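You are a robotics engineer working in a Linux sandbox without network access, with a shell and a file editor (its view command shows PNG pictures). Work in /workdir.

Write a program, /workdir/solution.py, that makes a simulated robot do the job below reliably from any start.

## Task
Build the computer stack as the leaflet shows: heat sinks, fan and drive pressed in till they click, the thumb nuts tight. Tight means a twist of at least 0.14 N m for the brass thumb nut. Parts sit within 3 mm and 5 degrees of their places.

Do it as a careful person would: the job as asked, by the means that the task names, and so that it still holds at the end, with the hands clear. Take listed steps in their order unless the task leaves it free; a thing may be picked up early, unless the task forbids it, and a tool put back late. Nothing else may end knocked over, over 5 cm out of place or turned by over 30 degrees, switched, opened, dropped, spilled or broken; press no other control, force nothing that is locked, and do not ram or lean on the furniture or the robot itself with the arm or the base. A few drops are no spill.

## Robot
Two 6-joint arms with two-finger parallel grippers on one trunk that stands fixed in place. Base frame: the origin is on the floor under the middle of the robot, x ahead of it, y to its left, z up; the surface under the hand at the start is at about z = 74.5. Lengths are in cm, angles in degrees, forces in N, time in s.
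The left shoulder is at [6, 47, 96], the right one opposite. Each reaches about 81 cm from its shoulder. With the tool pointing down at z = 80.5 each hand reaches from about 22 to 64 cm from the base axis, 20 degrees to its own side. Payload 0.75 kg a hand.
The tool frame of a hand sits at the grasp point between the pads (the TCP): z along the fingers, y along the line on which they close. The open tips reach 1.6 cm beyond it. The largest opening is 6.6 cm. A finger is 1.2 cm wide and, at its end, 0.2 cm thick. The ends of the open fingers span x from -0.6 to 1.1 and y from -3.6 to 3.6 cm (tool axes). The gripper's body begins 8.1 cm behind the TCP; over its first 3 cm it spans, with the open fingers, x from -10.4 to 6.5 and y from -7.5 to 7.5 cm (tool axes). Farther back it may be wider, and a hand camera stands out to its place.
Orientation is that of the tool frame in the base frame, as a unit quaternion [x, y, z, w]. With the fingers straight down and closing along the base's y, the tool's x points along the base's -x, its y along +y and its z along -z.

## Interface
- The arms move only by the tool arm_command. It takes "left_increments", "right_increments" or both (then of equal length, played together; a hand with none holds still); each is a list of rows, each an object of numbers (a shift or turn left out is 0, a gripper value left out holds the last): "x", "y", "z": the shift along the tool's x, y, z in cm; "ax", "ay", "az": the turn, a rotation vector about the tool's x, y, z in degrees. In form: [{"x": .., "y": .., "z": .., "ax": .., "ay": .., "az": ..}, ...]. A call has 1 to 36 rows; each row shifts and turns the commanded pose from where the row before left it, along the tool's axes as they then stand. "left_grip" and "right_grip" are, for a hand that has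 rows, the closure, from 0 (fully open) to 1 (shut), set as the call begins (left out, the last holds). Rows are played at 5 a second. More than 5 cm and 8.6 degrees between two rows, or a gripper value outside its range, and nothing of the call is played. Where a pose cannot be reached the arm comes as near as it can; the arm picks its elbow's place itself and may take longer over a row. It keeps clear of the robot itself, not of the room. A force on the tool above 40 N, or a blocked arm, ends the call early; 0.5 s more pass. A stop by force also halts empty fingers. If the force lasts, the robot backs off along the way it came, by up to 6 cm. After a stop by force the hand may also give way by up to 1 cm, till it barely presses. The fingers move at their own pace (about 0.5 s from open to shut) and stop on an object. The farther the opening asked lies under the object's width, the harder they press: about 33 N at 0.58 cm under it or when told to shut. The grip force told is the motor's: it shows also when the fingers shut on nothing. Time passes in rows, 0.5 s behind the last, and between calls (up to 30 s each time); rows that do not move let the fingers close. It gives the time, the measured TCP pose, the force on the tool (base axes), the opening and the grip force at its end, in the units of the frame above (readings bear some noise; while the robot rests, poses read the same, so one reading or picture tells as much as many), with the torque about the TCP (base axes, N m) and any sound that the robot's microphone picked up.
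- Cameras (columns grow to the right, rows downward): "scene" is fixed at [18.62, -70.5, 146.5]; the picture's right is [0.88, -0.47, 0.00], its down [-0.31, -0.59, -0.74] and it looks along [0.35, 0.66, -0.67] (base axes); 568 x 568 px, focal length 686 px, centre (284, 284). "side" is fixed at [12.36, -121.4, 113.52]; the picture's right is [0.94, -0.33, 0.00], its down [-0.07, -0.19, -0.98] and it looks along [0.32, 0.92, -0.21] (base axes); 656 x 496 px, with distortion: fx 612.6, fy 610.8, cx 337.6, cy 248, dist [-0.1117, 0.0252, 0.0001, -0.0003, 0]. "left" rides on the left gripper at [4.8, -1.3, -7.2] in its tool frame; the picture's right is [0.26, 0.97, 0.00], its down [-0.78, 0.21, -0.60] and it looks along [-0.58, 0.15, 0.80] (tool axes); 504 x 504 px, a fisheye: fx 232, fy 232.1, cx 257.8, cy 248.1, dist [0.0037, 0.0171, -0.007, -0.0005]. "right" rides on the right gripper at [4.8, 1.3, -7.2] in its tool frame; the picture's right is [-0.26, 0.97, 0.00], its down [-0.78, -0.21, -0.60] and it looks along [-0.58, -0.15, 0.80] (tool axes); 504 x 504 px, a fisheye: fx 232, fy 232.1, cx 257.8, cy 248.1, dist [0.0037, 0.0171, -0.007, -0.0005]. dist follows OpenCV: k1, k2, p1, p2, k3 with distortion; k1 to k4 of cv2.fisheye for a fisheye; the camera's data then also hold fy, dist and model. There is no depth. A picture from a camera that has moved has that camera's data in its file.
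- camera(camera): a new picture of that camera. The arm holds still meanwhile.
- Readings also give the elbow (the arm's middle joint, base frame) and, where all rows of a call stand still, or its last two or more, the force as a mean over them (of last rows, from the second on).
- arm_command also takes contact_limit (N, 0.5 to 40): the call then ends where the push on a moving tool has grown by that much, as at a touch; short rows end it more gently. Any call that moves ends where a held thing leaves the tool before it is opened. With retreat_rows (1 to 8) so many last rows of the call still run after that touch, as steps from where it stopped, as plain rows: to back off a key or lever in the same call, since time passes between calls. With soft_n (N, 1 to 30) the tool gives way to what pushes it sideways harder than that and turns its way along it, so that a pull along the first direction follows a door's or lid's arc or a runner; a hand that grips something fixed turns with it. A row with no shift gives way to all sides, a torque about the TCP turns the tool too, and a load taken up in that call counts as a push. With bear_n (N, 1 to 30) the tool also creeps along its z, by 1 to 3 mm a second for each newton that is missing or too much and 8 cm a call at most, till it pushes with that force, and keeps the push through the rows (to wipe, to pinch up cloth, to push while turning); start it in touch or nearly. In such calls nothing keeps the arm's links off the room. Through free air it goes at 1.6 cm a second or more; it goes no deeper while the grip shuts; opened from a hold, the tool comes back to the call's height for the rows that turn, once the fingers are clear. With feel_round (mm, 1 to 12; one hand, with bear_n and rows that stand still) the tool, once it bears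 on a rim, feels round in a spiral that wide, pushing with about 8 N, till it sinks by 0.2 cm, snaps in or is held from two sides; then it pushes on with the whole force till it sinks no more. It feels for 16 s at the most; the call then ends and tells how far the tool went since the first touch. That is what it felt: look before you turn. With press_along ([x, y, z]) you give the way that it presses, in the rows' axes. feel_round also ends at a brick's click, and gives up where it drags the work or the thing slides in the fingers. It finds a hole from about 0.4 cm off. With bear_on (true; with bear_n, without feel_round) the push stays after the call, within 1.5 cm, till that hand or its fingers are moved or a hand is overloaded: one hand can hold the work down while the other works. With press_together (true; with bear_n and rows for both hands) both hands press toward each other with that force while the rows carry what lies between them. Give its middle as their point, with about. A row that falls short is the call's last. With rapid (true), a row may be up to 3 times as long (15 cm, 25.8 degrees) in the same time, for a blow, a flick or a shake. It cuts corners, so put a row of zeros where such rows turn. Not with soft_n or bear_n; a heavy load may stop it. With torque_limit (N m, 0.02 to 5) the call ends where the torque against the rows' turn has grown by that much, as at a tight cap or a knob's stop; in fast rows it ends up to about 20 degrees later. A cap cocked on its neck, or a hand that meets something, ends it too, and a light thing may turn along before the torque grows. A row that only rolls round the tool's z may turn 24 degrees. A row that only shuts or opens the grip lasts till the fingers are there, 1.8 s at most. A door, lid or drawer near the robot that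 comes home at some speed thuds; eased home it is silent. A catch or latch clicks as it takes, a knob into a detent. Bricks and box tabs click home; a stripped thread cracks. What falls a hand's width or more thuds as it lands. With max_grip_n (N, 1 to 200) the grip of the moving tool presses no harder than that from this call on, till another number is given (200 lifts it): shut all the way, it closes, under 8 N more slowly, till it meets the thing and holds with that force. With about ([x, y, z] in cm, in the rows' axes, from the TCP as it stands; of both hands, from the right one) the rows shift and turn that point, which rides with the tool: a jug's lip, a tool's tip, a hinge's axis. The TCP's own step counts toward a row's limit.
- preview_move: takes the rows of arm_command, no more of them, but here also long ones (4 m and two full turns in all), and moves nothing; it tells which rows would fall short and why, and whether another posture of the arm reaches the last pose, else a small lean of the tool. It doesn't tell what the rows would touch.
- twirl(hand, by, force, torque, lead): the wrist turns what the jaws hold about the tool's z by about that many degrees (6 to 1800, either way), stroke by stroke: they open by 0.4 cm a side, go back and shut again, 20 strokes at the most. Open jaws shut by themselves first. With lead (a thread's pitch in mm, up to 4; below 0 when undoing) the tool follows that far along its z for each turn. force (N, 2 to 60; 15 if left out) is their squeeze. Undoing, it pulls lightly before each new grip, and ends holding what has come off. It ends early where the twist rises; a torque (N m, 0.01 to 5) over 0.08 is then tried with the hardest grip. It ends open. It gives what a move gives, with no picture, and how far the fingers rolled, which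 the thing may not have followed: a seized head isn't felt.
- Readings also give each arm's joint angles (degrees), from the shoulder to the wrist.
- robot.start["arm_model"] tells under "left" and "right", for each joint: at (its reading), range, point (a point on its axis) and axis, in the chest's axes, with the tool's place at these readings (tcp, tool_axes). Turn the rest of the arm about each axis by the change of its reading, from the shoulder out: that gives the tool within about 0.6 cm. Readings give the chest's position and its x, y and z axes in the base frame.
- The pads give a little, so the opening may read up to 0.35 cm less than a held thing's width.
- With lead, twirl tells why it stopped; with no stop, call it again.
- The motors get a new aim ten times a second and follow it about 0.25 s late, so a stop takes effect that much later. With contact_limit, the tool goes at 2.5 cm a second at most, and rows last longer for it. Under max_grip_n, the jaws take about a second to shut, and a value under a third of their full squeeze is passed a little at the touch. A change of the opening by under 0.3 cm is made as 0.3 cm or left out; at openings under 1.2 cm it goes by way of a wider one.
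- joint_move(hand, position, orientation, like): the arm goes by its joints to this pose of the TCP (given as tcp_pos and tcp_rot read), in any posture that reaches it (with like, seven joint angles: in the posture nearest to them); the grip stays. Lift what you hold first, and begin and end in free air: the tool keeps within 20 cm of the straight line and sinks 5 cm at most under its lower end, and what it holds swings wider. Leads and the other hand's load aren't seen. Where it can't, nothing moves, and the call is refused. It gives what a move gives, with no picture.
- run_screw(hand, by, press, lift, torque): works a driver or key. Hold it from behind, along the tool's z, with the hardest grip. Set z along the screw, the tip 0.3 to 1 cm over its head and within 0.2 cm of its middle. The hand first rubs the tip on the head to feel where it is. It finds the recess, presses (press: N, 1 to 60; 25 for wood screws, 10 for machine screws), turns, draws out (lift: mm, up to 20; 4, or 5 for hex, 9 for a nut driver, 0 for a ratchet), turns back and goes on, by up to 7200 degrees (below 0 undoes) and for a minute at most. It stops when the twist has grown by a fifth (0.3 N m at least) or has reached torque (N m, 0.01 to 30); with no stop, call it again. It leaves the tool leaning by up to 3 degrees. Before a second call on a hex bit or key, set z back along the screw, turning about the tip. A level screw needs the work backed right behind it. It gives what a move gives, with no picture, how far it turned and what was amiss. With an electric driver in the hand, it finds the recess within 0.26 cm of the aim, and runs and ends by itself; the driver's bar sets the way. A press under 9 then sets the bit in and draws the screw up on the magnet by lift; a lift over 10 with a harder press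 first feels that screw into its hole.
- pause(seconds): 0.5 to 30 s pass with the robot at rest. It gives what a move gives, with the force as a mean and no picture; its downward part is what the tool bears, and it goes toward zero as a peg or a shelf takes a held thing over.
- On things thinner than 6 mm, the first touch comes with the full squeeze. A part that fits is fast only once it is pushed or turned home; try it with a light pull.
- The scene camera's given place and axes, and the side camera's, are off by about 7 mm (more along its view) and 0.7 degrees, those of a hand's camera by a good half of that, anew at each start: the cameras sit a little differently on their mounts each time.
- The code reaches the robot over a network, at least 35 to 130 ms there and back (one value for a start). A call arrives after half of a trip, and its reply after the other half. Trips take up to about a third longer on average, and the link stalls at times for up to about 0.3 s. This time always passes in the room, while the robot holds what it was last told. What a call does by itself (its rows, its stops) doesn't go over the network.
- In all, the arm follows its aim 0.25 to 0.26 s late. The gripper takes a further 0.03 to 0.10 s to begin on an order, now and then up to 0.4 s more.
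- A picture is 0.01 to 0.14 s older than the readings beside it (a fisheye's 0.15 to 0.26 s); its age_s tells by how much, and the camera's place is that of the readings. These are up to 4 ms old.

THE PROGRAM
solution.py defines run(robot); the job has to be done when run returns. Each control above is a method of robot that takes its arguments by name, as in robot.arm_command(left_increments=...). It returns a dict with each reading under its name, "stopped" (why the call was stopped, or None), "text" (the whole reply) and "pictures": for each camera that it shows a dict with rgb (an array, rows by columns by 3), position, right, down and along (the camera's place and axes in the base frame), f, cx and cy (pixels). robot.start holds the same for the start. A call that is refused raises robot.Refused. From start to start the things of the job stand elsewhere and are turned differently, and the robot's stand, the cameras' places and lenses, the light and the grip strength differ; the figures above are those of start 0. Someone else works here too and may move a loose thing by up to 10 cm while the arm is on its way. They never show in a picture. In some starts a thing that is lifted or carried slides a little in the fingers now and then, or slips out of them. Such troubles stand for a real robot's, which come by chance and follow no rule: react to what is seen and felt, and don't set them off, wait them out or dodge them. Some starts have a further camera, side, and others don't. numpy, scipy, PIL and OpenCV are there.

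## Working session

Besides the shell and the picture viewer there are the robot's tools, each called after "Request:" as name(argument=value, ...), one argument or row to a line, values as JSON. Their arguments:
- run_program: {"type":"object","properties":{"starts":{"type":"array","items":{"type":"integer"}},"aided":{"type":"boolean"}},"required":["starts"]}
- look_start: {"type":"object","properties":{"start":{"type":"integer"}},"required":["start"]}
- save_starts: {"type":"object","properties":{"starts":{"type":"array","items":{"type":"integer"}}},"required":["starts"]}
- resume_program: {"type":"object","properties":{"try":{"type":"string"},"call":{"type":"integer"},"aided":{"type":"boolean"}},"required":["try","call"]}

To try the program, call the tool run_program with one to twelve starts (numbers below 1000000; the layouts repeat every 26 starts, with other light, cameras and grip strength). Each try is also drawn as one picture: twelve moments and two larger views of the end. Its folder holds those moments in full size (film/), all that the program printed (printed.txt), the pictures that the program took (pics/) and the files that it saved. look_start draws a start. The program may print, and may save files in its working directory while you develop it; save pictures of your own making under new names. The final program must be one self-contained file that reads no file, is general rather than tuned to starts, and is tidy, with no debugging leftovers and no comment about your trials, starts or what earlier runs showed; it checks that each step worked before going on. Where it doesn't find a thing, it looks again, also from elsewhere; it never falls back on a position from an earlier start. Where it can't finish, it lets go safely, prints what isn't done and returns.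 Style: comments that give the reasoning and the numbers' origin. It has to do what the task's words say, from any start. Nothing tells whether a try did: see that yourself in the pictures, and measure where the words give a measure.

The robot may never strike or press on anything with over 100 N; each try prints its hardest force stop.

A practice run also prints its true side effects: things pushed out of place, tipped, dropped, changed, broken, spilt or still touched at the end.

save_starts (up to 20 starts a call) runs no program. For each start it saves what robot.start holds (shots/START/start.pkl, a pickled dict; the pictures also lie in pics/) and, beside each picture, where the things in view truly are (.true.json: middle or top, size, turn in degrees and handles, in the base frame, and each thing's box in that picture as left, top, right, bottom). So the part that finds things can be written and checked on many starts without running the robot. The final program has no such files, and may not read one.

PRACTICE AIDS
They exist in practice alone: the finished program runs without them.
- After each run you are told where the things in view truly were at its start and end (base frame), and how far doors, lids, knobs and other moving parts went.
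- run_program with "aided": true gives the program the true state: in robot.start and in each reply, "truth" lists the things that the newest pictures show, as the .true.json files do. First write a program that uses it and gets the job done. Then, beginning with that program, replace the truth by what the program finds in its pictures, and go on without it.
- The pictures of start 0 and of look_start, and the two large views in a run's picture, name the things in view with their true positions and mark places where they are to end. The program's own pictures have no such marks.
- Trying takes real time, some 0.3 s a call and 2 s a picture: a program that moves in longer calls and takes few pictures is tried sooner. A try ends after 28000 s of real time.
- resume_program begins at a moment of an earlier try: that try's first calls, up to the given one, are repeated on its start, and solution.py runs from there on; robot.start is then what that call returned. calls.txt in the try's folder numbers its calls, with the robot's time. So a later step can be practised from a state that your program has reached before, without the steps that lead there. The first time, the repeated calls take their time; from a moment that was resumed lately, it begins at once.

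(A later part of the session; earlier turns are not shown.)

```bash
cd /workdir; cat src/a_geometry.py src/b_picture.py
```

```text
from itertools import product

import cv2
import numpy as np
from scipy import ndimage
from scipy.linalg import block_diag
from scipy.spatial.transform import Rotation

# ---------------------------------------------------------------------------
# Poses: 4 x 4 matrices, lengths in cm
# ---------------------------------------------------------------------------

DEG = np.pi / 180
UP = np.array([0.0, 0.0, 1.0])


def turn(vector):
    """The rotation matrix of a rotation vector in radians."""
    return cv2.Rodrigues(np.asarray(vector, float))[0]


def turn_vector(rotation):
    return Rotation.from_matrix(rotation).as_rotvec()


def about_z(degrees):
    return turn([0, 0, degrees * DEG])


def pose(rotation=np.eye(3), place=(0, 0, 0)):
    matrix = np.eye(4)
    matrix[:3, :3] = rotation
    matrix[:3, 3] = place
    return matrix


def shift(x=0.0, y=0.0, z=0.0):
    return pose(place=(x, y, z))


def inverse(matrix):
    return pose(matrix[:3, :3].T, -matrix[:3, :3].T @ matrix[:3, 3])


def squared_up(matrix):
    """The same pose with the rounding errors taken out of its rotation."""
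    return pose(Rotation.from_matrix(matrix[:3, :3]).as_matrix(), matrix[:3, 3])


def apply(matrix, points):
    return np.asarray(points, float) @ matrix[:3, :3].T + matrix[:3, 3]


def from_twist(twist):
    """A pose from three shifts and a rotation vector."""
    return pose(turn(twist[3:]), twist[:3])


def to_twist(matrix):
    return np.r_[matrix[:3, 3], turn_vector(matrix[:3, :3])]


def spread(shifts, turns):
    """A twist's covariance from deviations in cm and degrees (each one number or three)."""
    return np.diag(np.r_[np.broadcast_to(shifts, 3), np.broadcast_to(turns, 3) * DEG] ** 2)


def in_own_axes(doubt, where):
    """A covariance given in the base's axes, in those of a pose."""
    both = block_diag(where[:3, :3], where[:3, :3])
    return both.T @ doubt @ both


def unit(vectors):
    vectors = np.asarray(vectors, float)
    return vectors / (np.linalg.norm(vectors, axis=-1, keepdims=True) + 1e-12)


def length(vector):
    return float(np.linalg.norm(vector))


def wrap(degrees, period=360):
    return (degrees + period / 2) % period - period / 2


def heading(vector):
    return float(np.arctan2(vector[1], vector[0]) / DEG)


def angle_between(a, b):
    return float(np.arccos(np.clip(unit(a) @ unit(b), -1, 1)) / DEG)


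def swing(a, b):
    """The shortest rotation that takes direction a to direction b."""
    return turn(unit(np.cross(a, b)) * angle_between(a, b) * DEG)
# ---------------------------------------------------------------------------
# Pictures and the fitting of edge models
# ---------------------------------------------------------------------------

class Picture:
    """One camera picture, with its lens and the pixels that show the room."""

    rays_of_lens = {}

    def __init__(self, shot):
        self.rgb = np.asarray(shot["rgb"], np.float32)
        self.focal = np.array([shot["f"], shot.get("fy", shot["f"])])
        self.centre = np.array([shot["cx"], shot["cy"]])
        self.fisheye = shot.get("model") == "fisheye"
        self.dist = np.asarray(shot.get("dist", np.zeros(5)), float)
        axes = np.array([shot["right"], shot["down"], shot["along"]]).T
        self.told = pose(Rotation.from_matrix(axes).as_matrix(), shot["position"])
        self.smooth = cv2.GaussianBlur(self.rgb, (0, 0), 0.6)
        self.gradients = {}
        self.free = np.zeros(self.rgb.shape[:2], np.uint8)
        self.free[3:-3, 3:-3] = 1
        if self.fisheye:
            # The lens's image circle has a radius of a little over 260 px.
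            rows, columns = np.indices(self.free.shape)
            self.free[np.hypot(columns - self.centre[0], rows - self.centre[1]) > 254] = 0

    def _bend(self, angle):
        square, k = angle * angle, self.dist
        if self.fisheye:
            return 1 + square * (k[0] + square * (k[1] + square * (k[2] + square * k[3])))
        return 1 + square * (k[0] + square * (k[1] + square * k[4]))

    def project(self, points):
        """Pixels of points given in the camera's axes."""
        across = np.hypot(points[..., 0], points[..., 1]) + 1e-9
        angle = np.minimum(np.arctan2(across, points[..., 2]), 1.6 if self.fisheye else 0.9)
        if not self.fisheye:
            angle = np.tan(angle)
        scale = angle * self._bend(angle) / across
        return points[..., :2] * scale[..., None] * self.focal + self.centre

    def rays(self, pixels):
        """Unit rays of pixels in the camera's axes."""
        flat = (np.asarray(pixels, float) - self.centre) / self.focal
        radius = np.hypot(flat[..., 0], flat[..., 1]) + 1e-9
        angle = radius
        for _ in range(8):
            angle = radius / self._bend(angle)
        if not self.fisheye:
            angle = np.arctan(angle)
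        return np.concatenate([flat * (np.sin(angle) / radius)[..., None],
                               np.cos(angle)[..., None]], -1)

    def all_rays(self):
        lens = (*self.focal, *self.centre)
        if lens not in self.rays_of_lens:
            self.rays_of_lens[lens] = self.rays(np.indices(self.free.shape)[::-1].T.swapaxes(0, 1))
        return self.rays_of_lens[lens]

    def is_free(self, pixels):
        height, width = self.free.shape
        return self.free[np.clip(np.rint(pixels[..., 1]), 0, height - 1).astype(int),
                         np.clip(np.rint(pixels[..., 0]), 0, width - 1).astype(int)] > 0

    def cover(self, outline, margin=0):
        """Marks what lies in and near a polygon of pixels as hidden."""
        outline = np.rint(outline).astype(np.int32)
        cv2.fillPoly(self.free, [outline], 0)
        if margin:
            cv2.polylines(self.free, [outline], True, 0, 2 * margin)

    def colours(self, pixels):
        """Interpolated colours at a two-dimensional array of pixels."""
        return cv2.remap(self.smooth, pixels.astype(np.float32), None, cv2.INTER_CUBIC,
                         borderMode=cv2.BORDER_REPLICATE)

    def gradient(self, look):
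        """The steps over 2 px of a look's mix of colours, as complex numbers."""
        if look not in self.gradients:
            mix = np.float32(look if any(look) else 0.7 * BRIGHT)
            blurred = cv2.GaussianBlur(self.rgb @ mix, (0, 0), 1.0)
            right, down = (cv2.Sobel(blurred, -1, *order, scale=0.25) * self.free
                           for order in ((1, 0), (0, 1)))
            self.gradients[look] = right + 1j * down
        return self.gradients[look]


# How the colour steps across an edge, going inward: weights of red, green and
# blue. EITHER takes a step of brightness either way.
BRIGHT = np.array([1, 1, 1]) / 3
DARK = -BRIGHT
WARM = np.array([0.55, 0.05, -0.6])
YELLOW = np.array([0.3, 0.3, -0.6])
PURPLE = np.array([0.4, -0.9, 0.5])
RED = np.array([0.6, -0.35, -0.25])
BLUE = np.array([-0.6, 0, 0.6])
EITHER = np.zeros(3)


class Model:
    """A thing's markings, its outlines and its solids, as points along edges.

    A marking's point has a tangent, a direction into the face whose look is
    known, that look, and a weight. Ridges and rods show only where they form
    the outline. The solids hide what lies behind them.
    """

    def __init__(self, step=0.25):
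        self.step = step
        self.points = np.zeros((0, 13))
        self.ridges = np.zeros((0, 16))
        self.rods = np.zeros((0, 9))
        self.solids = np.zeros((0, 7))

    def _add(self, points, tangents, inward, look, weight):
        block = np.zeros((len(points), 13))
        block[:, 0:3], block[:, 3:6], block[:, 6:9] = points, tangents, inward
        block[:, 9:12], block[:, 12] = look, weight
        self.points = np.vstack([self.points, block])

    def line(self, a, b, inward, look, weight=1.0, count=None):
        a, b = np.array(a, float), np.array(b, float)
        count = count or max(2, round(length(b - a) / self.step))
        along = (np.arange(count) + 0.5)[:, None] / count
        self._add(a + along * (b - a), unit(b - a), inward, look, weight)

    def rectangle(self, x, y, z, half_x, half_y, look, corner=0.08, weight=1.0):
        for side in (-1, 1):
            self.line((x - half_x + corner, y + side * half_y, z),
                      (x + half_x - corner, y + side * half_y, z), (0, -side, 0), look, weight)
            self.line((x + side * half_x, y - half_y + corner, z),
                      (x + side * half_x, y + half_y - corner, z), (-side, 0, 0), look, weight)

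    def circle(self, x, y, z, radius, look, count=16, weight=1.0):
        angles = np.arange(count) * 2 * np.pi / count
        outward = np.c_[np.cos(angles), np.sin(angles), np.zeros(count)]
        self._add(outward * radius + (x, y, z), np.cross(UP, outward), -outward, look, weight)

    def rod(self, x, y, low, high, radius, look, count=8, weight=1.0):
        for z in low + (np.arange(count) + 0.5) / count * (high - low):
            for side in (-1, 1):
                self.rods = np.vstack([self.rods, [x, y, z, radius, side, *look, weight]])

    def _ridge(self, points, normal, other_normal, look):
        block = np.ones((len(points), 16))
        block[:, 0:3], block[:, 3:6] = points, unit(np.cross(normal, other_normal))
        block[:, 6:9], block[:, 9:12], block[:, 12:15] = normal, other_normal, look
        self.ridges = np.vstack([self.ridges, block])

    def box(self, half_x, half_y, height, look, corner=0.0):
        """A block on the origin with its outline; its upright edges may be rounded."""
        half, axes = np.array([half_x, half_y, height / 2]), np.eye(3)
        for along, first, second in ((0, 1, 2), (1, 0, 2), (2, 0, 1))[:2 if corner else 3]:
            count = max(2, round(2 * half[along] / self.step))
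            run = np.linspace(-1, 1, count)[:, None] * (half[along] - corner - 0.1) * axes[along]
            for a in (axes[first], -axes[first]):
                for b in (axes[second], -axes[second]):
                    self._ridge(run + (a + b + UP) * half, a, b, look)
        self.block(0, 0, 0, height, half_x, half_y)

    def tube(self, radius, bore, height, look):
        angles = np.arange(24) * np.pi / 12
        outward = np.c_[np.cos(angles), np.sin(angles), np.zeros(24)]
        for z, normal in ((0, -UP), (height, UP)):
            self._ridge(outward * radius + z * UP, outward, normal, look)
            self.circle(0, 0, z, bore, DARK, count=14, weight=0.7)
        self.rod(0, 0, 0.1, height - 0.1, radius, look, count=round(height / self.step))
        self.drum(0, 0, 0, height, radius)

    def block(self, x, y, low, high, half_x, half_y):
        self.solids = np.vstack([self.solids, [x, y, low, high, half_x, half_y, 0]])

    def drum(self, x, y, low, high, radius):
        self.solids = np.vstack([self.solids, [x, y, low, high, radius, radius, 1]])

    def include(self, other, x=0.0, y=0.0, z=0.0, weight=1.0):
        """Adds another model at an offset; with weight 0 it only hides."""
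        self.solids = np.vstack([self.solids, other.solids + [x, y, z, z, 0, 0, 0]])
        if weight:
            for name in ("points", "ridges", "rods"):
                more = getattr(other, name).copy()
                more[:, :3] += x, y, z
                more[:, -1] *= weight
                setattr(self, name, np.vstack([getattr(self, name), more]))

    def corners(self):
        """For each solid, points whose convex hull it is."""
        square = np.array([(-1, -1), (1, -1), (1, 1), (-1, 1)])
        ring = np.c_[np.cos(np.arange(12) * np.pi / 6), np.sin(np.arange(12) * np.pi / 6)]
        for x, y, low, high, half_x, half_y, is_round in self.solids:
            rim = (ring if is_round else square) * (half_x, half_y) + (x, y)
            yield np.vstack([np.c_[rim, np.full(len(rim), z)] for z in (low, high)])

    def hides(self, points, eye, swell=-0.02):
        """Which points the solids (grown by swell) hide from the eye."""
        if not len(self.solids):
            return np.zeros(len(points), bool)
        x, y, low, high, half_x, half_y, is_round = self.solids.T
        start = points[:, None] - np.c_[x, y, (low + high) / 2]
        way = (eye - points + 1e-9)[:, None]
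        half = np.c_[half_x, half_y, (high - low) / 2] + swell
        first, second = (-half - start) / way, (half - start) / way
        enter = np.minimum(first, second).max(-1)
        leave = np.maximum(first, second).min(-1)
        square = (way[..., :2] ** 2).sum(-1)
        nearest = -(start[..., :2] * way[..., :2]).sum(-1) / square
        room = half[:, 0] ** 2 - (start[..., :2] ** 2).sum(-1) + nearest ** 2 * square
        chord = np.where(room > 0, np.sqrt(np.abs(room) / square), -1)
        enter = np.where(is_round, np.maximum(enter, nearest - chord), enter)
        leave = np.where(is_round, np.minimum(leave, nearest + chord), leave)
        return ((leave > enter) & (leave > 0) & (enter < 1)).any(1)

    def all_edges(self, eye):
        rods = self.rods
        toward = np.c_[eye[:2] - rods[:, :2], np.zeros(len(rods))]
        sine = np.minimum(rods[:, 3:4] / (np.linalg.norm(toward, axis=1)[:, None] + 1e-9), 1)
        outward = unit(toward) * sine + (np.cross(UP, unit(toward)) * rods[:, 4:5]
                                         * np.sqrt(1 - sine ** 2))
        outline = np.c_[rods[:, :3] + outward * rods[:, 3:4], np.tile(UP, (len(rods), 1)),
                        -outward, rods[:, 5:9]]
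        ridges, view = self.ridges, eye - self.ridges[:, :3]
        turning = (view * ridges[:, 6:9]).sum(1) * (view * ridges[:, 9:12]).sum(1) < 0
        return np.vstack([self.points, outline,
                          np.c_[ridges[:, :6], -ridges[:, 6:9] - ridges[:, 9:12],
                                ridges[:, 12:15], ridges[:, 15] * turning]])


class Sighting:
    """The edges of a model that a picture should show at a given pose."""

    def __init__(self, picture, model, in_camera, covers=()):
        edges = model.all_edges(inverse(in_camera)[:3, 3])
        points = apply(in_camera, edges[:, :3])
        pixels = picture.project(points)
        along = picture.project(points + 0.01 * edges[:, 3:6] @ in_camera[:3, :3].T) - pixels
        inward = picture.project(points + 0.01 * edges[:, 6:9] @ in_camera[:3, :3].T) - pixels
        normals = unit(along)[:, ::-1] * (-1, 1)
        normals *= np.where((normals * inward).sum(1) < 0, -1, 1)[:, None]
        shown = ~model.hides(edges[:, :3], inverse(in_camera)[:3, 3])
        # An edge that points at the camera (within 12 degrees) has no usable direction.
        shown &= np.abs((unit(points) * (edges[:, 3:6] @ in_camera[:3, :3].T)).sum(1)) < 0.978
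        self.whole = edges[shown, 12].sum()
        shown &= picture.is_free(pixels) & (edges[:, 12] > 0)
        for other, other_in_camera in covers:
            to_other = inverse(other_in_camera)
            shown &= ~other.hides(apply(to_other, points), to_other[:3, 3], swell=0.1)
        self.picture, self.shown = picture, shown
        self.points, self.pixels, self.normals = points[shown], pixels[shown], normals[shown]
        self.looks, self.weights = edges[shown, 9:12], edges[shown, 12]

    def slopes(self, pivot):
        """How the pixels move with a twist along and about the pivot's axes."""
        arm = self.points - pivot[:3, 3]
        moves = [np.broadcast_to(axis, arm.shape) for axis in pivot[:3, :3].T]
        moves += [np.cross(axis, arm) for axis in pivot[:3, :3].T]
        return np.stack([(self.picture.project(self.points + 1e-4 * move) - self.pixels) / 1e-4
                         for move in moves], -1)

    def match(self, reach):
        """The offset in px to the best edge along each normal, and its step."""
        offsets = np.arange(-reach - 1.5, reach + 1.51, 0.5)
        line = self.pixels[:, None] + offsets[:, None] * self.normals[:, None]
        beside = self.normals[:, None, ::-1] * (-1, 1)
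        profile = sum(self.picture.colours(line + k * beside) for k in (-1, 0, 1)) / 3
        changes, either = profile[:, 4:] - profile[:, :-4], ~self.looks.any(1)
        steps = (changes @ self.looks[..., None])[..., 0]
        steps[either] = 0.7 * np.abs(changes[either] @ BRIGHT)
        offsets, inner = offsets[3:-3], steps[:, 1:-1]
        peaks = (inner >= steps[:, :-2]) & (inner > steps[:, 2:]) & (inner > 0)
        # A near edge is preferred to a stronger one farther off.
        merit = peaks * np.sqrt(np.abs(inner)) * np.exp(-0.5 * (offsets / reach) ** 2)
        best, each = merit.argmax(1), np.arange(len(merit))
        before, top, after = (steps[each, best + k] for k in range(3))
        fine = 0.25 * (after - before) / np.maximum(2 * top - before - after, 1e-6)
        return offsets[best] + np.clip(fine, -0.5, 0.5), top * (merit[each, best] > 0)

    def scores(self, moves):
        """How well the edges agree with the picture after each of many pixel moves.

        A point scores up to 1 where the colour steps across the edge as it
        should and not along it, so clutter scores little.
        """
        height, width = self.picture.free.shape
        pixels = (self.pixels[:, None] + moves + 0.5).astype(np.int32)
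        index = pixels[..., 1].clip(0, height - 1) * width + pixels[..., 0].clip(0, width - 1)
        total = 0
        for look in set(map(tuple, self.looks)):
            chosen = (self.looks == look).all(1)
            normals = (self.normals[chosen] @ (1, -1j)).astype(np.complex64)
            steps = self.picture.gradient(look).take(index[chosen]) * normals[:, None]
            across = np.abs(steps.real) if not any(look) else steps.real
            total += self.weights[chosen] @ (np.maximum(across, 0.3 * across) / (
                np.sqrt(across ** 2 + 4 * steps.imag ** 2) + 8))
        return total


class Fit:
    """A model's pose in a picture, found from a guess and its uncertainty.

    The doubt is the covariance of a twist in the model's own axes.
    """

    def __init__(self, picture, model, guess, doubt, covers=()):
        self.picture, self.model, self.covers = picture, model, covers
        self.guess, self.doubt, self.prior = squared_up(guess), doubt, np.linalg.inv(doubt)
        self.twist, self.covariance = np.zeros(6), doubt
        self.support = self.found = self.expected = 0.0

    @property
    def pose(self):
        return self.guess @ from_twist(self.twist)

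    def sighting(self):
        sighting = Sighting(self.picture, self.model, self.pose, self.covers)
        return sighting, sighting.slopes(self.guess @ shift(*self.twist[:3]))

    def candidates(self, count):
        """The best scores and twists on a grid, some 2 px fine, over the three widest doubts."""
        sighting, slopes = self.sighting()
        if len(slopes) < 6:
            return [(0.0, self.twist)]
        root = np.linalg.cholesky(self.doubt)
        pixel_moves = (slopes @ root).reshape(-1, 6)
        rates, ways = np.linalg.eigh(pixel_moves.T @ pixel_moves / len(slopes))
        halves = np.minimum(np.rint(2.5 * np.sqrt(rates[3:]) / 2.0), (4, 14, 14)).astype(int)
        grid = np.stack(np.meshgrid(*[np.arange(-half, half + 1) * 2.5 / max(half, 1)
                                      for half in halves], indexing="ij"), -1)
        twists = grid.reshape(-1, 3) @ (root @ ways[:, 3:]).T
        scores = np.concatenate([
            sighting.scores((slopes @ part.T).transpose(0, 2, 1))
            for part in np.array_split(twists, 1 + len(twists) // 1000)]).reshape(grid.shape[:3])
        tops = np.flatnonzero(scores == ndimage.maximum_filter(scores, 3, mode="nearest"))
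        return [(scores.flat[top], twists[top])
                for top in tops[np.argsort(-scores.flat[tops])][:count]]

    def refine(self, reaches=(3, 2, 2, 1.5)):
        for reach in reaches:
            sighting, slopes = self.sighting()
            if len(slopes) < 6:
                self.support = self.found = self.expected = 0.0
                return self
            offsets, steps = sighting.match(reach)
            slopes = np.einsum("nk,nkj->nj", sighting.normals, slopes)
            # Steps of under some 6 grey levels drown in the grain. Neighbouring points
            # share their errors, so each counts as if it were good to 0.7 px only.
            trust = sighting.weights * steps ** 2 / (steps ** 2 + 60)
            change = np.zeros(6)
            for width in (reach, reach / 2, max(reach / 4, 0.5)):
                misses = offsets - slopes @ change
                weights = trust / (1 + (misses / width) ** 2) ** 2 / 0.7 ** 2
                information = (slopes.T * weights) @ slopes + self.prior
                change = np.linalg.solve(
                    information, (slopes.T * weights) @ offsets - self.prior @ self.twist)
            self.twist = self.twist + change
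        self.covariance = np.linalg.inv(information)
        self.expected = sighting.weights.sum()
        self.found = trust @ np.exp(-0.5 * ((offsets - slopes @ change) / 0.6) ** 2)
        self.support = self.found / self.expected
        return self

    @property
    def surprise(self):
        """The squared distance from the guess, in standard deviations."""
        return self.twist @ self.prior @ self.twist

    @property
    def merit(self):
        return self.found - 0.25 * self.expected - 0.5 * self.surprise

    def search(self, count=3):
        """Refines the best grid candidates and keeps the one that fits best."""
        results = []
        for _, twist in self.candidates(count):
            self.twist = twist
            self.refine((4, 3, 2))
            results.append((self.merit, self.twist))
        self.twist = max(results, key=lambda result: result[0])[1]
        return self.refine((2, 1.5))
```

```bash
cd /workdir; cat src/c_models.py src/d_arm.py
```

```text
# ---------------------------------------------------------------------------
# The parts. Sizes are in cm, measured by fitting these models to close-ups.
# Each part's origin lies in the middle of its underside. The frame's x runs to
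# the right in the leaflet, with the orange stripe in front (at -y).
# ---------------------------------------------------------------------------

PLATE_TOP = 1.15
POST_TOP = 7.42
POSTS = [(-5.6, -2.2), (5.6, -2.2), (-5.6, 2.2), (5.6, 2.2)]
STUDS = [(-3.8, -2.3), (2.0, -2.3), (-3.8, 2.3), (2.0, 2.3)]
BOARD = 0.16                      # thickness of the two circuit boards
MAIN_LEVEL = PLATE_TOP + 0.5      # undersides above the table, once built
ADDON_LEVEL = PLATE_TOP + 3.0
PANEL_LEVEL = ADDON_LEVEL + BOARD + 2.2


def frame_model():
    model = Model()
    model.rectangle(0, 0, PLATE_TOP, 7.5, 4.2, BRIGHT, corner=0.6)
    model.block(0, 0, 0, PLATE_TOP, 7.5, 4.2)
    model.rectangle(0, -3.645, PLATE_TOP, 6.58, 0.335, WARM)
    for x, y in POSTS:
        model.rod(x, y, PLATE_TOP + 0.3, POST_TOP - 0.5, 0.275, DARK, count=14)
        model.drum(x, y, PLATE_TOP, POST_TOP - 0.4, 0.275)
        model.circle(x, y, POST_TOP, 0.19, EITHER, count=10)
    for x, y in STUDS:
        model.drum(x, y, PLATE_TOP, MAIN_LEVEL, 0.29)
        for z in (PLATE_TOP, MAIN_LEVEL - 0.05):
            model.circle(x, y, z, 0.29, WARM, count=12, weight=0.7)
    return model


def add_socket(model, x, y, height, half_x, half_y):
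    """A white rim, 0.225 thick, on a board."""
    model.rectangle(x, y, BOARD + height, half_x, half_y, BRIGHT)
    model.rectangle(x, y, BOARD + height, half_x - 0.225, half_y - 0.225, DARK, weight=0.4)
    for side in (-1, 1):
        model.block(x + side * (half_x - 0.11), y, BOARD, BOARD + height, 0.11, half_y)
        model.block(x, y + side * (half_y - 0.11), BOARD, BOARD + height, half_x, 0.11)


def main_model():
    model = Model()
    model.rectangle(0, 0, BOARD, 4.4, 2.9, DARK, corner=0.4)
    model.block(0, 0, 0, BOARD, 4.4, 2.9)
    for x, y in STUDS:
        model.circle(x, y, BOARD, 0.324, WARM + BRIGHT / 2, count=12)
    add_socket(model, -1.0, 1.0, 0.5, 1.55, 1.55)
    add_socket(model, 3.2, 0.2, 0.5, 0.95, 0.95)
    for x, half, height in ((-2.55, 0.8, 1.35), (-0.85, 0.7, 1.55), (0.75, 0.7, 1.55)):
        model.rectangle(x, -2.1, BOARD + height, half, 0.8, BRIGHT)
        model.block(x, -2.1, BOARD, BOARD + height, half, 0.8)
    return model


def addon_model():
    model = Model()
    model.rectangle(0, 0, BOARD, 6.4, 2.95, PURPLE, corner=0.4)
    model.block(0, 0, 0, BOARD, 6.4, 2.95)
    for x, y in POSTS:
        model.circle(x, y, BOARD, 0.496, YELLOW, count=14)
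        model.circle(x, y, BOARD, 0.32, DARK / 2 - YELLOW, count=12)
    model.circle(-2.3, 0, BOARD, 1.738, YELLOW, count=36)
    add_socket(model, -2.3, 0, 0.4, 2.25, 2.25)
    add_socket(model, 2.7, 0, 0.4, 1.35, 2.35)
    model.block(0.6, 0, BOARD, BOARD + 0.82, 0.25, 1.8)
    return model


def panel_model():
    model = Model()
    model.rectangle(0, 0, 0.3, 6.4, 2.95, BRIGHT, corner=0.4)
    model.block(0, 0, 0, 0.3, 6.4, 2.95)
    for x, y in POSTS:
        model.circle(x, y, 0.3, 0.335, DARK, count=14)
    for x in np.arange(-5, 6) * 0.7:
        for side in (-1, 1):
            edge = x + side * 0.133
            model.line((edge, -1.4, 0.3), (edge, 1.4, 0.3), (-side, 0, 0), DARK, 0.7, count=5)
            model.line((x - 0.03, side * 1.66, 0.3), (x + 0.03, side * 1.66, 0.3),
                       (0, -side, 0), DARK, count=1)
    return model


def tube_model(radius, bore, height, look):
    model = Model(step=0.17)
    model.tube(radius, bore, height, look)
    return model


def box_model(half_x, half_y, height, look):
    model = Model(step=0.15)
    model.box(half_x, half_y, height, look)
    return model


def fan_model():
    model = Model()
    model.box(2.0, 2.0, 1.2, DARK, corner=0.25)
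    model.circle(0, 0, 1.2, 0.68, BRIGHT, count=24)
    for x in (-1.6, 1.6):
        for y in (-1.6, 1.6):
            model.circle(x, y, 1.2, 0.14, DARK, count=6, weight=0.5)
    return model


# The fingers are V-shaped blades. Their ends are 1 cm wide, and the middle of
# an end lies a little toward the camera from the tool's axis.
TIP = 1.64
PAD_X = 0.36
FULL_OPENING = 6.6


def finger_model(opening):
    """The three edges of each finger that its camera sees against the room."""
    model = Model()
    for side in (-1, 1):
        inner = side * opening / 2
        model.line((0.76, inner, TIP), (-0.04, inner, TIP), (0, side, -1), DARK, 2, count=8)
        model.line((-0.12, inner, TIP), (-2.546, inner + side * 0.672, -5), (1, 0, 0), DARK,
                   count=40)
        model.line((0.845, inner + side * 0.234, TIP), (1.575, inner + side * 1.796, -2),
                   (-1, 0, 0), DARK, count=25)
    return model


def finger_hulls(opening):
    """Corners of convex pieces, in the tool's axes, that cover the fingers."""
    blade = [(0.85, 0, TIP), (0.85, 0.24, TIP), (-0.12, 0, TIP), (-0.12, 0.24, TIP),
             (-2.8, 0.7, -5.7), (-2.8, 2.6, -5.7), (1.95, 0.55, -3.8), (1.95, 2.6, -3.8)]
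    knuckle = [(x, y, z) for x, z in ((1.7, -3.7), (2.7, -4.2), (3.1, -5.2), (2.7, -8.5),
                                      (-2.5, -8.5), (-2.5, -5.5)) for y in (0.6, 3.0)]
    return [(np.array(piece) + (0, opening / 2, 0)) * (1, side, 1)
            for piece in (blade, knuckle) for side in (-1, 1)]


class Kind:
    """A sort of thing: its model, its size, how many there are and how it repeats.

    period is the turn in degrees after which it looks the same (0 if round).
    colour names its class of pixels, and hues the range its blob's hue lies in.
    """

    def __init__(self, name, model, size, count, period, colour=None, hues=(-180, 180)):
        self.name, self.model, self.size = name, model, np.array(size, float)
        self.count, self.period, self.colour, self.hues = count, period, colour, hues


FRAME = Kind("frame", frame_model(), (15, 8.4, POST_TOP), 1, 360, "warm", (12, 39))
MAIN = Kind("main board", main_model(), (8.8, 5.8, 1.7), 1, 360, "dark")
ADDON = Kind("add-on board", addon_model(), (12.8, 5.9, 1.0), 1, 360, "purple")
PANEL = Kind("top panel", panel_model(), (12.8, 5.9, 0.3), 1, 180, "striped")
FAN = Kind("fan", fan_model(), (4, 4, 1.2), 1, 90, "dark")
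DRIVE = Kind("drive", box_model(1.1, 2.1, 1.2, RED), (2.2, 4.2, 1.2), 1, 180, "red")
LARGE_SINK = Kind("large heat sink", box_model(1.3, 1.3, 1.6, BLUE), (2.6, 2.6, 1.6), 1, 90,
                  "blue")
SMALL_SINK = Kind("small heat sink", box_model(0.7, 0.7, 1.4, WARM), (1.4, 1.4, 1.4), 1, 90,
                  "warm", (10, 28))
LONG_SPACER = Kind("long spacer", tube_model(0.7, 0.32, 3.0, DARK), (1.4, 1.4, 3.0), 4, 0, "dark")
SHORT_SPACER = Kind("short spacer", tube_model(0.7, 0.32, 2.2, YELLOW), (1.4, 1.4, 2.2), 4, 0,
                    "warm", (38, 70))
NUT = Kind("thumb nut", tube_model(0.9, 0.25, 1.0, WARM), (1.8, 1.8, 1.0), 4, 0, "warm", (28, 48))
BOARDS = (MAIN, ADDON, PANEL)
SPACERS = (LONG_SPACER, SHORT_SPACER)
SMALL_PARTS = (FAN, DRIVE, LARGE_SINK, SMALL_SINK, LONG_SPACER, SHORT_SPACER, NUT)
KINDS = (FRAME, ADDON, PANEL, MAIN) + SMALL_PARTS
# ---------------------------------------------------------------------------
# The arms
# ---------------------------------------------------------------------------

TABLE = 74.5
DOWN = np.diag([-1.0, 1.0, -1.0])
REAL_JOINTS = [0, 1, 3, 4, 5, 6]   # the readings list a third joint that is fixed
HAND_LENGTH = 20.0                 # from the wrist's centre to the TCP
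ARM_LENGTH = 59.3                  # to the wrist's centre, with the elbow still bent by 24 degrees

# Measured on the arm: how far each joint trails its command while it moves, how far
# gravity bends it per cm of lever, and how stiff it is (N cm per radian).
TRAIL = np.array([0.12, 0.78, 0.45, 0.15, 0.23, 0.2]) * DEG
SAG = np.array([0, 0.022, 0.014, 0, 0, 0]) * DEG
STIFFNESS = np.array([117, 630, 540, 30, 100, 30]) / DEG


def tool_rotation(yaw, lean=0.0, side=0.0):
    """Fingers down and turned by yaw. lean swings their tips away from the camera's side."""
    return about_z(yaw) @ turn((0, -lean * DEG, 0)) @ turn((side * DEG, 0, 0)) @ DOWN


def at_height(where, z):
    return shift(z=z - where[2, 3]) @ where


class Link:
    """The connection to the robot. It keeps the newest readings and counts the clicks heard."""

    def __init__(self, robot):
        self.robot, self.start, self.readings = robot, robot.start, robot.start
        self.clicks = 0

    def call(self, name, **arguments):
        self.readings = getattr(self.robot, name)(**arguments)
        self.clicks += "click" in self.readings["text"]
        NOTE("call", name, self.readings)  #DEV
        return self.readings

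    def shot(self, camera):
        return self.robot.camera(camera=camera)["pictures"][camera]


class Arm:
    """One arm, steered in true poses.

    The true joint angles differ from their readings by constant offsets, which
    the map estimates from the pictures, along with the camera's mount.
    """

    def __init__(self, link, hand):
        self.link, self.hand = link, hand
        model, chest = link.start["arm_model"][hand], link.start["chest position"]
        self.home = np.array(model["at"])[REAL_JOINTS] * DEG
        self.limits = np.array(model["range"])[REAL_JOINTS] * DEG
        self.points = np.array(model["point"])[REAL_JOINTS] + chest
        self.axes = unit(np.array(model["axis"])[REAL_JOINTS])
        self.home_tool = squared_up(pose(np.array(model["tool_axes"]).T,
                                         np.add(model["tcp"], chest)))
        self.shoulder = self.points[1]
        self.offsets = np.zeros(6)
        self.mount = inverse(self.read_pose()) @ Picture(link.start["pictures"][hand]).told
        self.command = self.read_pose()
        self.bias = np.zeros(6)
        self.load = None   # the thing in the fingers, with its pose in the tool's axes
        self.tint = None   # the table's colour as this arm's camera shows it

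    def reading(self, name):
        return self.link.readings[f"{self.hand}_{name}"]

    def read_pose(self):
        return pose(Rotation.from_quat(self.reading("tcp_rot")).as_matrix(),
                    self.reading("tcp_pos"))

    def forward(self, joints):
        """The tool's pose at these joint angles, and its 6 x 6 Jacobian."""
        moved, axes, points = np.eye(4), [], []
        for axis, point, angle in zip(self.axes, self.points, joints - self.home):
            axes.append(moved[:3, :3] @ axis)
            points.append(moved[:3, :3] @ point + moved[:3, 3])
            rotation = turn(axis * angle)
            moved = moved @ pose(rotation, point - rotation @ point)
        tool = moved @ self.home_tool
        return tool, np.c_[np.cross(axes, tool[:3, 3] - points), axes].T

    def solve(self, target, joints):
        """The joint angles nearest to the given ones that reach the target."""
        scale = np.repeat([1.0, HAND_LENGTH], 3)
        for _ in range(40):
            tool, jacobian = self.forward(joints)
            miss = scale * np.r_[target[:3, 3] - tool[:3, 3],
                                 turn_vector(target[:3, :3] @ tool[:3, :3].T)]
            if length(miss) < 1e-3:
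                break
            jacobian = jacobian * scale[:, None]
            step = np.linalg.solve(jacobian.T @ jacobian + 0.05 * np.eye(6), jacobian.T @ miss)
            joints = joints + step * min(1, 0.35 / np.abs(step).max())
            joints[2] = max(joints[2], 8 * DEG)
        return joints

    def posture(self, target):
        """The joint angles for a target, with the elbow up and the roll within its range."""
        toward = heading(target[:3, 3] - self.shoulder)
        joints = np.array([toward * self.axes[0, 2], 45, 55, 0, 70, 0]) * DEG
        tool, jacobian = self.forward(joints)
        aligned = swing(target[:3, 2], tool[:3, 2]) @ target[:3, :3]
        joints[5] = turn_vector(aligned @ tool[:3, :3].T) @ jacobian[3:, 5]
        joints = self.solve(target, joints)
        joints[5] = wrap(joints[5], 2 * np.pi)
        return joints

    def wrist(self, target):
        """The wrist's centre, from the shoulder, with the tool at the target."""
        return target[:3, 3] - HAND_LENGTH * target[:3, 2] - self.shoulder

    def reaches(self, target):
        return 24 < length(self.wrist(target)) < ARM_LENGTH

    def within_reach(self, target):
        """The target, drawn toward the shoulder at its own height if it is too far."""
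        wrist = self.wrist(target)
        room = np.sqrt((ARM_LENGTH + 0.4) ** 2 - wrist[2] ** 2)
        return shift(*wrist[:2] * min(0, room / length(wrist[:2]) - 1)) @ target

    def strain(self, target):
        """A cost for the posture. A straight wrist would make the forearm spin."""
        joints = self.posture(target)
        margin = np.minimum(joints - self.limits[:, 0], self.limits[:, 1] - joints).min()
        if margin < 12 * DEG or joints[4] < 20 * DEG or abs(joints[3]) > 95 * DEG:
            return np.inf
        return (abs(joints[3]) + 0.3 * abs(joints[5] - self.joints[5])) / 2

    @property
    def joints(self):
        """The true joint angles. The pose's reading refines theirs, which are rounded."""
        joints = np.array(self.reading("joint angles"))[REAL_JOINTS] * DEG
        tool, jacobian = self.forward(joints)
        miss, slopes = self.read_pose()[:3, 3] - tool[:3, 3], jacobian[:3]
        fine = slopes.T @ np.linalg.solve(slopes @ slopes.T + 100 * np.eye(3), miss)
        return joints + fine + self.offsets

    @property
    def tool(self):
        return self.forward(self.joints)[0]

    @property
    def opening(self):
        return self.reading("grip_width")

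    def _aim(self, joints, direction, push):
        """The pose to command so that joints moving in this direction arrive and push."""
        jacobian = self.forward(joints)[1]
        lead = TRAIL * direction + SAG * jacobian[2] + self.bias
        return self.forward(joints - self.offsets + lead + push @ jacobian[:3] / STIFFNESS)[0]

    def _rows(self, aims):
        """Rows within the robot's limits (5 cm, 8.6 degrees) that pass through the aims."""
        rows = []
        for aim in aims:
            way = aim[:3, 3] - self.command[:3, 3]
            spin = turn_vector(self.command[:3, :3].T @ aim[:3, :3])
            count = int(max(length(way) / 4.9, length(spin) / (8.4 * DEG))) + 1
            for k in range(count):
                step = (self.command[:3, :3] @ turn(spin * k / count)).T @ way
                values = np.r_[step, spin / DEG] / count
                rows.append(dict(zip(("x", "y", "z", "ax", "ay", "az"), map(float, values))))
            self.command = aim
        return rows

    def _play(self, rows, opening=None):
        grip = {}
        if opening is not None:
            grip[f"{self.hand}_grip"] = float(np.clip(1 - opening / FULL_OPENING, 0, 1))
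        for first in range(0, len(rows), 36):
            part = {f"{self.hand}_increments": rows[first:first + 36]}
            if self.link.call("arm_command", **part, **grip)["stopped"]:
                self.command = self.read_pose()
                return False
        return True

    def path(self, joints, target, step):
        """Joint angles along a straight line, at most step cm apart and ever closer at its end."""
        place, last = self.forward(joints)[0][:3, 3], self.posture(target)
        spin = np.abs(last - joints)[[0, 3, 5]].sum()
        count = int(1.5 * max(length(target[:3, 3] - place) / step, spin / (8 * DEG))) + 1
        for share in 1 - (1 - np.arange(1, count + 1) / count) ** 1.5:
            between = joints + share * (last - joints)
            passing = pose(self.forward(between)[0][:3, :3],
                           place + share * (target[:3, 3] - place))
            yield share, self.solve(self.within_reach(passing), between)

    def move(self, *targets, step=4.0, opening=None, push=0.0, learn=0.3):
        """Goes straight from target to target, and at the last pushes down with push N.

        Returns whether the robot played it all. What the joints miss at the end
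        goes into the bias with the share learn, which must be 0 in touch.
        """
        joints, aims = self.joints, []
        for target in targets:
            first = joints
            path = list(self.path(first, self.within_reach(target), step))
            for (share, following), (before, _) in zip(path, [(0, None)] + path):
                direction = np.tanh((following - joints) / (share - before) / (0.2 * DEG))
                joints = following
                aims.append(self._aim(joints, direction, -UP * push * share * (target is targets[-1])))
        done = self._play(self._rows(aims) + [{"x": 0.0}], opening)
        if done:
            self.bias += learn * np.clip(joints - self.joints, -DEG, DEG)
        NOTE("move", self.hand, self.tool[:3, 3] - targets[-1][:3, 3], push, self.reading("force"), self.opening)  #DEV
        return done

    def grip(self, opening):
        self._play([{"x": 0.0}], opening)

    def guess_command(self):
        """Takes the commanded pose for the one that would hold the arm where it is."""
        self.command = self._aim(self.joints, 0, np.zeros(3))

    def synchronise(self):
        """Makes the commanded pose known again. To be used in free air."""
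        self.guess_command()
        self.link.call("joint_move", hand=self.hand,
                       position=[float(value) for value in self.command[:3, 3]],
                       orientation=[float(value) for value in
                                    Rotation.from_matrix(self.command[:3, :3]).as_quat()])
```

```bash
cd /workdir; cat src/e_map.py src/f_finder.py
```

```text
# ---------------------------------------------------------------------------
# The map: where the things are and how the arms err, in one Kalman filter
# ---------------------------------------------------------------------------

# How far the joints' readings may be off, from the shoulder to the wrist. The task gives
# 2 to 6 degrees at the fingertips; fits show that the two rolling joints bring most of it.
OFFSET_DOUBT = np.array([1.5, 0.4, 0.4, 3.0, 0.8, 3.0]) * DEG


class View:
    """A picture from a hand's camera, with the fingers marked as hiding the room."""

    def __init__(self, arm, shot):
        self.arm, self.read_joints = arm, arm.joints - arm.offsets
        self.load = arm.load
        self.picture = picture = Picture(shot)
        to_camera, shares = inverse(arm.mount), np.linspace(0, 1, 5)[:, None]
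        for hull in finger_hulls(arm.opening):
            points = hull[:, None, None] + (hull[None, :, None] - hull[:, None, None]) * shares
            pixels = picture.project(apply(to_camera, points.reshape(-1, 3)))
            picture.cover(cv2.convexHull(pixels.astype(np.float32))[:, 0], margin=2)
        # The gripper's body fills the picture from 72 degrees off the fingers' direction.
        picture.free[picture.all_rays() @ arm.mount[2, :3] < 0.3] = 0

    @property
    def tool(self):
        return self.arm.forward(self.read_joints + self.arm.offsets)[0]

    @property
    def camera(self):
        return self.tool @ self.arm.mount

    def pixels(self, points):
        return self.picture.project(apply(inverse(self.camera), points))


class Thing:
    """The frame or a loose part, with its true pose in the base frame."""

    def __init__(self, kind, model, where, on_table=False):
        self.kind, self.model, self.pose, self.on_table = kind, model, where, on_table
        self.radius = length(kind.size) / 2
        self.misses = self.setbacks = 0   # views that didn't show it; failed tries to take it

    @property
    def middle(self):
        return apply(self.pose, self.kind.size[2] / 2 * UP)

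    @property
    def lying(self):
        return abs(self.pose[2, 2]) < 0.6


class Load:
    """A thing in the fingers, with its pose in the tool's axes."""

    def __init__(self, thing, where, width):
        self.kind, self.model, self.pose, self.width = thing.kind, thing.model, where, width
        # The closing fingers square the part and bring it to their middle.
        if self.kind.period:
            face = np.abs(where[1, :2]).argmax()
            across = where[:3, face] * np.sign(where[1, face])
        else:
            across = unit((0, 1, 0) - where[1, 2] * where[:3, 2])
        held = apply(where, (-0.85, -2.1, 1.0) if self.kind is MAIN else (0, 0, 0))
        square = pose(swing(across, (0, 1, 0)))
        self.pose = shift(held[0], 0, held[2]) @ square @ shift(*-held) @ where

    def inspect(self, view):
        """Measures how the thing sits in the fingers. It may have slid or turned there."""
        mount = view.arm.mount
        fits = [Fit(view.picture, self.model, inverse(mount) @ self.pose,
                    in_own_axes(doubt, self.pose)).search()
                for doubt in (spread([0.08, 0.05, 0.07], [1.0, 1.5, 1.0]),
                              spread([0.4, 0.08, 0.4], [4, 8, 3]))]
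        fit = fits[int(fits[1].merit > fits[0].merit + 0.08 * fits[0].expected)]
        NOTE("load", self.kind.name, fit, fits, to_twist(mount @ fit.pose @ inverse(self.pose)), (mount @ fit.pose)[:3, 3])  #DEV
        if fit.support > 0.4:
            self.pose = mount @ fit.pose
        return fit.support > 0.4


class Map:
    """Twelve unknowns for each arm (joint offsets, camera mount) and six for each thing."""

    def __init__(self, arms):
        self.arms, self.things = list(arms), []
        # The fingers fix the camera's mount to 0.2 mm at their tips, but less well its turn.
        own = block_diag(np.diag(OFFSET_DOUBT ** 2), spread(0.02, 0.25))
        self.covariance = block_diag(*[own] * len(self.arms))

    def _slot(self, thing):
        first = 12 * len(self.arms) + 6 * self.things.index(thing)
        return slice(first, first + 6)

    def add(self, thing, doubt):
        self.things.append(thing)
        self.covariance = block_diag(self.covariance, in_own_axes(doubt, thing.pose))
        return thing

    def remove(self, thing):
        slot = self._slot(thing)
        self.covariance = np.delete(np.delete(self.covariance, slot, 0), slot, 1)
        self.things.remove(thing)

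    def loosen(self, thing, doubt):
        slot = self._slot(thing)
        self.covariance[slot, slot] += in_own_axes(doubt, thing.pose)

    def _slopes(self, view, thing):
        """How the thing's twist, as the camera sees it, depends on the unknowns."""
        tool, jacobian = view.arm.forward(view.read_joints + view.arm.offsets)
        causes = np.c_[jacobian, block_diag(tool[:3, :3], tool[:3, :3])]
        causes[:3] += np.cross(causes[3:].T, thing.pose[:3, 3] - tool[:3, 3]).T
        slopes = np.zeros((6, len(self.covariance)))
        first = 12 * self.arms.index(view.arm)
        slopes[:, first:first + 12] = -block_diag(*[thing.pose[:3, :3].T] * 2) @ causes
        slopes[:, self._slot(thing)] = np.eye(6)
        return slopes

    def fit(self, view, thing, covers=()):
        """A fit that is to search as widely as the map doubts the thing's pose."""
        slopes, to_camera = self._slopes(view, thing), inverse(view.camera)
        # The calibrated arm still errs by 0.3 mm and 0.1 degrees from picture to picture.
        scatter = 0.03 + 0.1 * DEG * max(length(apply(to_camera, thing.middle)) - 10, 0)
        doubt = slopes @ self.covariance @ slopes.T + spread(scatter, 0.12)
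        covers = [(model, to_camera @ where) for model, where in covers]
        return Fit(view.picture, thing.model, to_camera @ thing.pose, doubt, covers)

    def accept(self, view, thing, fit):
        """Takes what the fit has learnt into all the unknowns."""
        gain = self.covariance @ self._slopes(view, thing).T @ fit.prior
        change = gain @ fit.twist
        self.covariance -= gain @ (fit.doubt - fit.covariance) @ gain.T
        self.covariance = (self.covariance + self.covariance.T) / 2
        for arm, part in zip(self.arms, change[:12 * len(self.arms)].reshape(-1, 12)):
            arm.offsets = arm.offsets + part[:6]
            arm.mount = squared_up(from_twist(part[6:]) @ arm.mount)
        for each in self.things:
            each.pose = squared_up(each.pose @ from_twist(change[self._slot(each)]))
# ---------------------------------------------------------------------------
# Finding things that are not on the map yet
# ---------------------------------------------------------------------------

RACK = 1.2   # the height on which the long boards wait


def disc(radius):
    size = 2 * max(round(radius), 1) + 1
    return cv2.getStructuringElement(cv2.MORPH_ELLIPSE, (size, size))


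def grown(mask, radius):
    return cv2.dilate(mask.astype(np.uint8), disc(radius)) > 0


def closed(mask, radius):
    return cv2.morphologyEx(mask.astype(np.uint8), cv2.MORPH_CLOSE, disc(radius)) > 0


def opened(mask, radius):
    return cv2.morphologyEx(mask.astype(np.uint8), cv2.MORPH_OPEN, disc(radius)) > 0


def fill_hull(image, pixels, value=1):
    hull = cv2.convexHull(np.clip(pixels, -5000, 5000).astype(np.float32))
    cv2.fillConvexPoly(image, np.rint(hull * 16).astype(np.int32), value, shift=4)
    return image


class Overhead:
    """A view redrawn as a camera in its place would see it looking straight down.

    Columns run along the base's x and rows along its y. The pixels are sorted
    into classes by their colour relative to the grey table's.
    """

    HALF, FOCAL = 300, 210.0   # to 55 degrees from the vertical, about as fine as the fisheye

    def __init__(self, view):
        self.view, self.camera = view, view.camera
        self.eye = self.camera[:3, 3]
        self.scale = self.FOCAL / (self.eye[2] - TABLE)
        grid = np.indices((2 * self.HALF,) * 2, np.float32)[::-1].transpose(1, 2, 0)
        rays = np.dstack([grid - self.HALF, np.full(grid.shape[:2], -self.FOCAL, np.float32)])
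        source = view.picture.project(rays @ self.camera[:3, :3].astype(np.float32))
        self.free = view.picture.is_free(source)
        self.ground = self.places(grid, 0)
        rgb = view.picture.colours(source).clip(1, 255)
        if view.arm.tint is None:
            # The middle of the table's near side, where the first picture is taken.
            middle = np.abs(self.ground[..., :2] - (36, 5)).max(-1) < 12
            view.arm.tint = np.median(rgb[self.free & middle], 0)
        hue, saturation, value = cv2.split(cv2.cvtColor(rgb / view.arm.tint, cv2.COLOR_RGB2HSV))
        self.hue = wrap(hue)
        self.grey = self.free & (saturation < 0.13)
        self.value = value = value / np.median(value[self.grey | ~self.grey.any()])
        # Shadows are wide and soft, so darkness is judged against a median over 14 cm.
        coarse = (np.where(self.free, value, 1)[::5, ::5].clip(0, 1.1) * 200).astype(np.uint8)
        around = cv2.resize(cv2.medianBlur(coarse, min(2 * int(1.4 * self.scale) + 1, 61)),
                            value.shape) / 200
        coloured = self.free & (saturation > 0.27) & (saturation * value > 0.12)
        self.classes = {name: coloured & (self.hue > low) & (self.hue <= high)
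                        for name, low, high in (("warm", 12, 72), ("red", -18, 12),
                                                ("blue", -170, -125), ("purple", -110, -35))}
        self.classes["dark"] = self.free & (value < 0.62 * around) & ~coloured
        self.slope = np.dstack([cv2.Sobel(np.log(value + 0.15), -1, *order, scale=1 / 8)
                                for order in ((1, 0), (0, 1))]) * opened(self.free, 2)[..., None]
        self.steepness = np.linalg.norm(self.slope, axis=-1)
        self.classes["striped"] = self._striped() & ~coloured
        self.bare = self._bare()

    def pixels(self, points):
        below = np.maximum(self.eye[2] - points[..., 2:], 1)
        return self.HALF + self.FOCAL * (points[..., :2] - self.eye[:2]) / below

    def places(self, pixels, height):
        """Where the pixels' rays meet a level above the table."""
        flat = (pixels - self.HALF) / self.FOCAL * (self.eye[2] - TABLE - height) + self.eye[:2]
        return np.concatenate([flat, np.full_like(flat[..., :1], TABLE + height)], -1)

    def _striped(self):
        """Fields of parallel lines, such as the panel's slots."""
        x, y = (self.slope / (self.steepness[..., None] + 0.02)).transpose(2, 0, 1)
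        xx, xy, yy = (cv2.GaussianBlur(product, (0, 0), 0.35 * self.scale)
                      for product in (x * x, x * y, y * y))
        aligned = np.hypot(xx - yy, 2 * xy)
        return opened((aligned > 0.6 * (xx + yy)) & (aligned > 0.2), 1.1 * self.scale)

    def _bare(self):
        """Large even areas of the table's colour. The white peg plate is too bright for it."""
        even = self.grey & (cv2.blur(self.steepness, (3, 3)) < 0.035)
        count, labels, stats, _ = cv2.connectedComponentsWithStats(opened(even, 1).astype(np.uint8))
        bare = np.zeros_like(even)
        for label in range(1, count):
            if stats[label, cv2.CC_STAT_AREA] > 40 * self.scale ** 2:
                area = labels == label
                bare |= area & (0.5 < np.median(self.value[area]) < 1.2)
        return bare

    def silhouette(self, model, where):
        image = np.zeros(self.free.shape, np.uint8)
        for corners in model.corners():
            fill_hull(image, self.pixels(apply(where, corners)))
        return image > 0

    def blobs(self, kind, hidden):
        """The patches of a kind's class, closed over the gaps that fins and sockets leave."""
        gap = 0.6 if kind in (MAIN, ADDON) else 0.25
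        mask = opened(closed(self.classes[kind.colour] & ~hidden, gap * self.scale), 1)
        count, labels, stats, _ = cv2.connectedComponentsWithStats(mask.astype(np.uint8))
        return [Blob(self, labels == label) for label in range(1, count)
                if stats[label, cv2.CC_STAT_AREA] > 0.8 * self.scale ** 2]


class Blob:
    """A patch of one class in an overhead view."""

    def __init__(self, overhead, mask):
        self.overhead, self.mask = overhead, mask
        self.pixels = cv2.findNonZero(mask.astype(np.uint8))[:, 0].astype(np.float32)
        self.hue = np.median(overhead.hue[mask])
        self.hull = cv2.convexHull(self.pixels)[:, 0]
        self.area = cv2.contourArea(self.hull) / overhead.scale ** 2

    def rectangle(self, height):
        """The middle, heading, length and width of the rectangle round it on a level."""
        flat = self.overhead.places(self.hull, height)[:, :2].astype(np.float32)
        middle, sides, angle = cv2.minAreaRect(flat)
        return (np.r_[middle, TABLE + height], angle + 90 * (sides[1] > sides[0]),
                max(sides), min(sides))

    def overlap(self, model, where, visible):
        """Shared over joint area of its hull and a model's visible silhouette."""
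        shape = self.overhead.silhouette(model, where)
        own = fill_hull(np.zeros(shape.shape, np.uint8), self.hull) > 0
        if np.count_nonzero(shape & visible) < 0.7 * np.count_nonzero(shape):
            return 0.0
        return np.count_nonzero(shape & own & visible) / np.count_nonzero((shape | own) & visible)


def frame_guesses(blob):
    """The orange stripe is 13.2 x 0.7 cm; the plate lies to either side of it."""
    middle, yaw, long, wide = blob.rectangle(PLATE_TOP)
    if not (8 < long < 15 and wide < 1.6):
        return []
    return [pose(about_z(yaw + flip), middle) @ shift(0, 3.645, -PLATE_TOP) for flip in (0, 180)]


def board_guesses(kind, blob):
    """The purple board shows whole, the panel by its field of slots (7.3 x 3.3 cm)."""
    middle, yaw, long, wide = blob.rectangle(RACK)
    longs, wides = ((9, 15), (4.5, 8)) if kind is ADDON else ((5, 14), (2.2, 7.5))
    if not (longs[0] < long < longs[1] and wides[0] < wide < wides[1]):
        return []
    return [pose(about_z(yaw + flip), middle) for flip in range(0, kind.period, 180)]


def main_guesses(blob):
    """The main board may lean on something, and may form one blob with a dark neighbour."""
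    middle, yaw, long, wide = blob.rectangle(0.9)
    if not (6.5 < long < 16 and 3.8 < wide < 12):
        return []
    tilts = [np.eye(3)] + [turn(about_z(way) @ (20 * DEG, 0, 0)) for way in range(0, 360, 45)]
    return [pose(about_z(yaw + spin) @ tilt, middle) @ shift(z=-0.3)
            for spin in range(0, 360, 18) for tilt in tilts]


def part_guesses(kind, blob, visible):
    """The resting pose whose silhouette covers the blob best, if it does so well."""
    width, depth, height = kind.size
    if not 0.5 * width * depth < blob.area < 1.4 * (width + 0.3) * (depth + 1.5 * height):
        return []
    rests = [(about_z(yaw), height / 2) for yaw in range(0, max(kind.period, 1), 10)]
    if not kind.period:
        rests += [(about_z(yaw) @ turn((0, np.pi / 2, 0)), width / 2) for yaw in range(0, 180, 15)]
    moments = cv2.moments(blob.hull)
    centre = np.array([moments["m10"], moments["m01"]]) / moments["m00"]
    guesses = [pose(rotation, blob.overhead.places(centre, level)) @ shift(z=-height / 2)
               for rotation, level in rests]
    overlaps = np.array([blob.overlap(kind.model, guess, visible) for guess in guesses])
    return [guesses[k] for k in {0 if not kind.period else overlaps.argmax(), overlaps.argmax()}
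            if overlaps[k] > 0.55]


def recognise(kind, model, blob, visible):
    """The best fit of a kind to a blob, or None."""
    view = blob.overhead.view
    if not kind.hues[0] <= blob.hue <= kind.hues[1]:
        return None
    if kind is FRAME:
        guesses, doubt = frame_guesses(blob), spread([1.0, 0.3, 0.5], [3, 3, 2])
    elif kind is MAIN:
        guesses, doubt = main_guesses(blob), spread([0.6, 0.6, 0.6], [6, 6, 4])
    elif kind in BOARDS:
        guesses, doubt = board_guesses(kind, blob), spread([0.8, 0.4, 0.6], [3, 3, 4])
    else:
        guesses, doubt = part_guesses(kind, blob, visible), spread(0.25, [2.5, 2.5, 7])
    to_camera = inverse(blob.overhead.camera)
    fits = [Fit(view.picture, model, to_camera @ guess, in_own_axes(doubt, guess))
            for guess in guesses]
    if len(fits) > 8:
        fits = sorted(fits, key=lambda fit: -fit.candidates(1)[0][0])[:8]
    return max((fit.search() for fit in fits), key=lambda fit: fit.merit, default=None)
```

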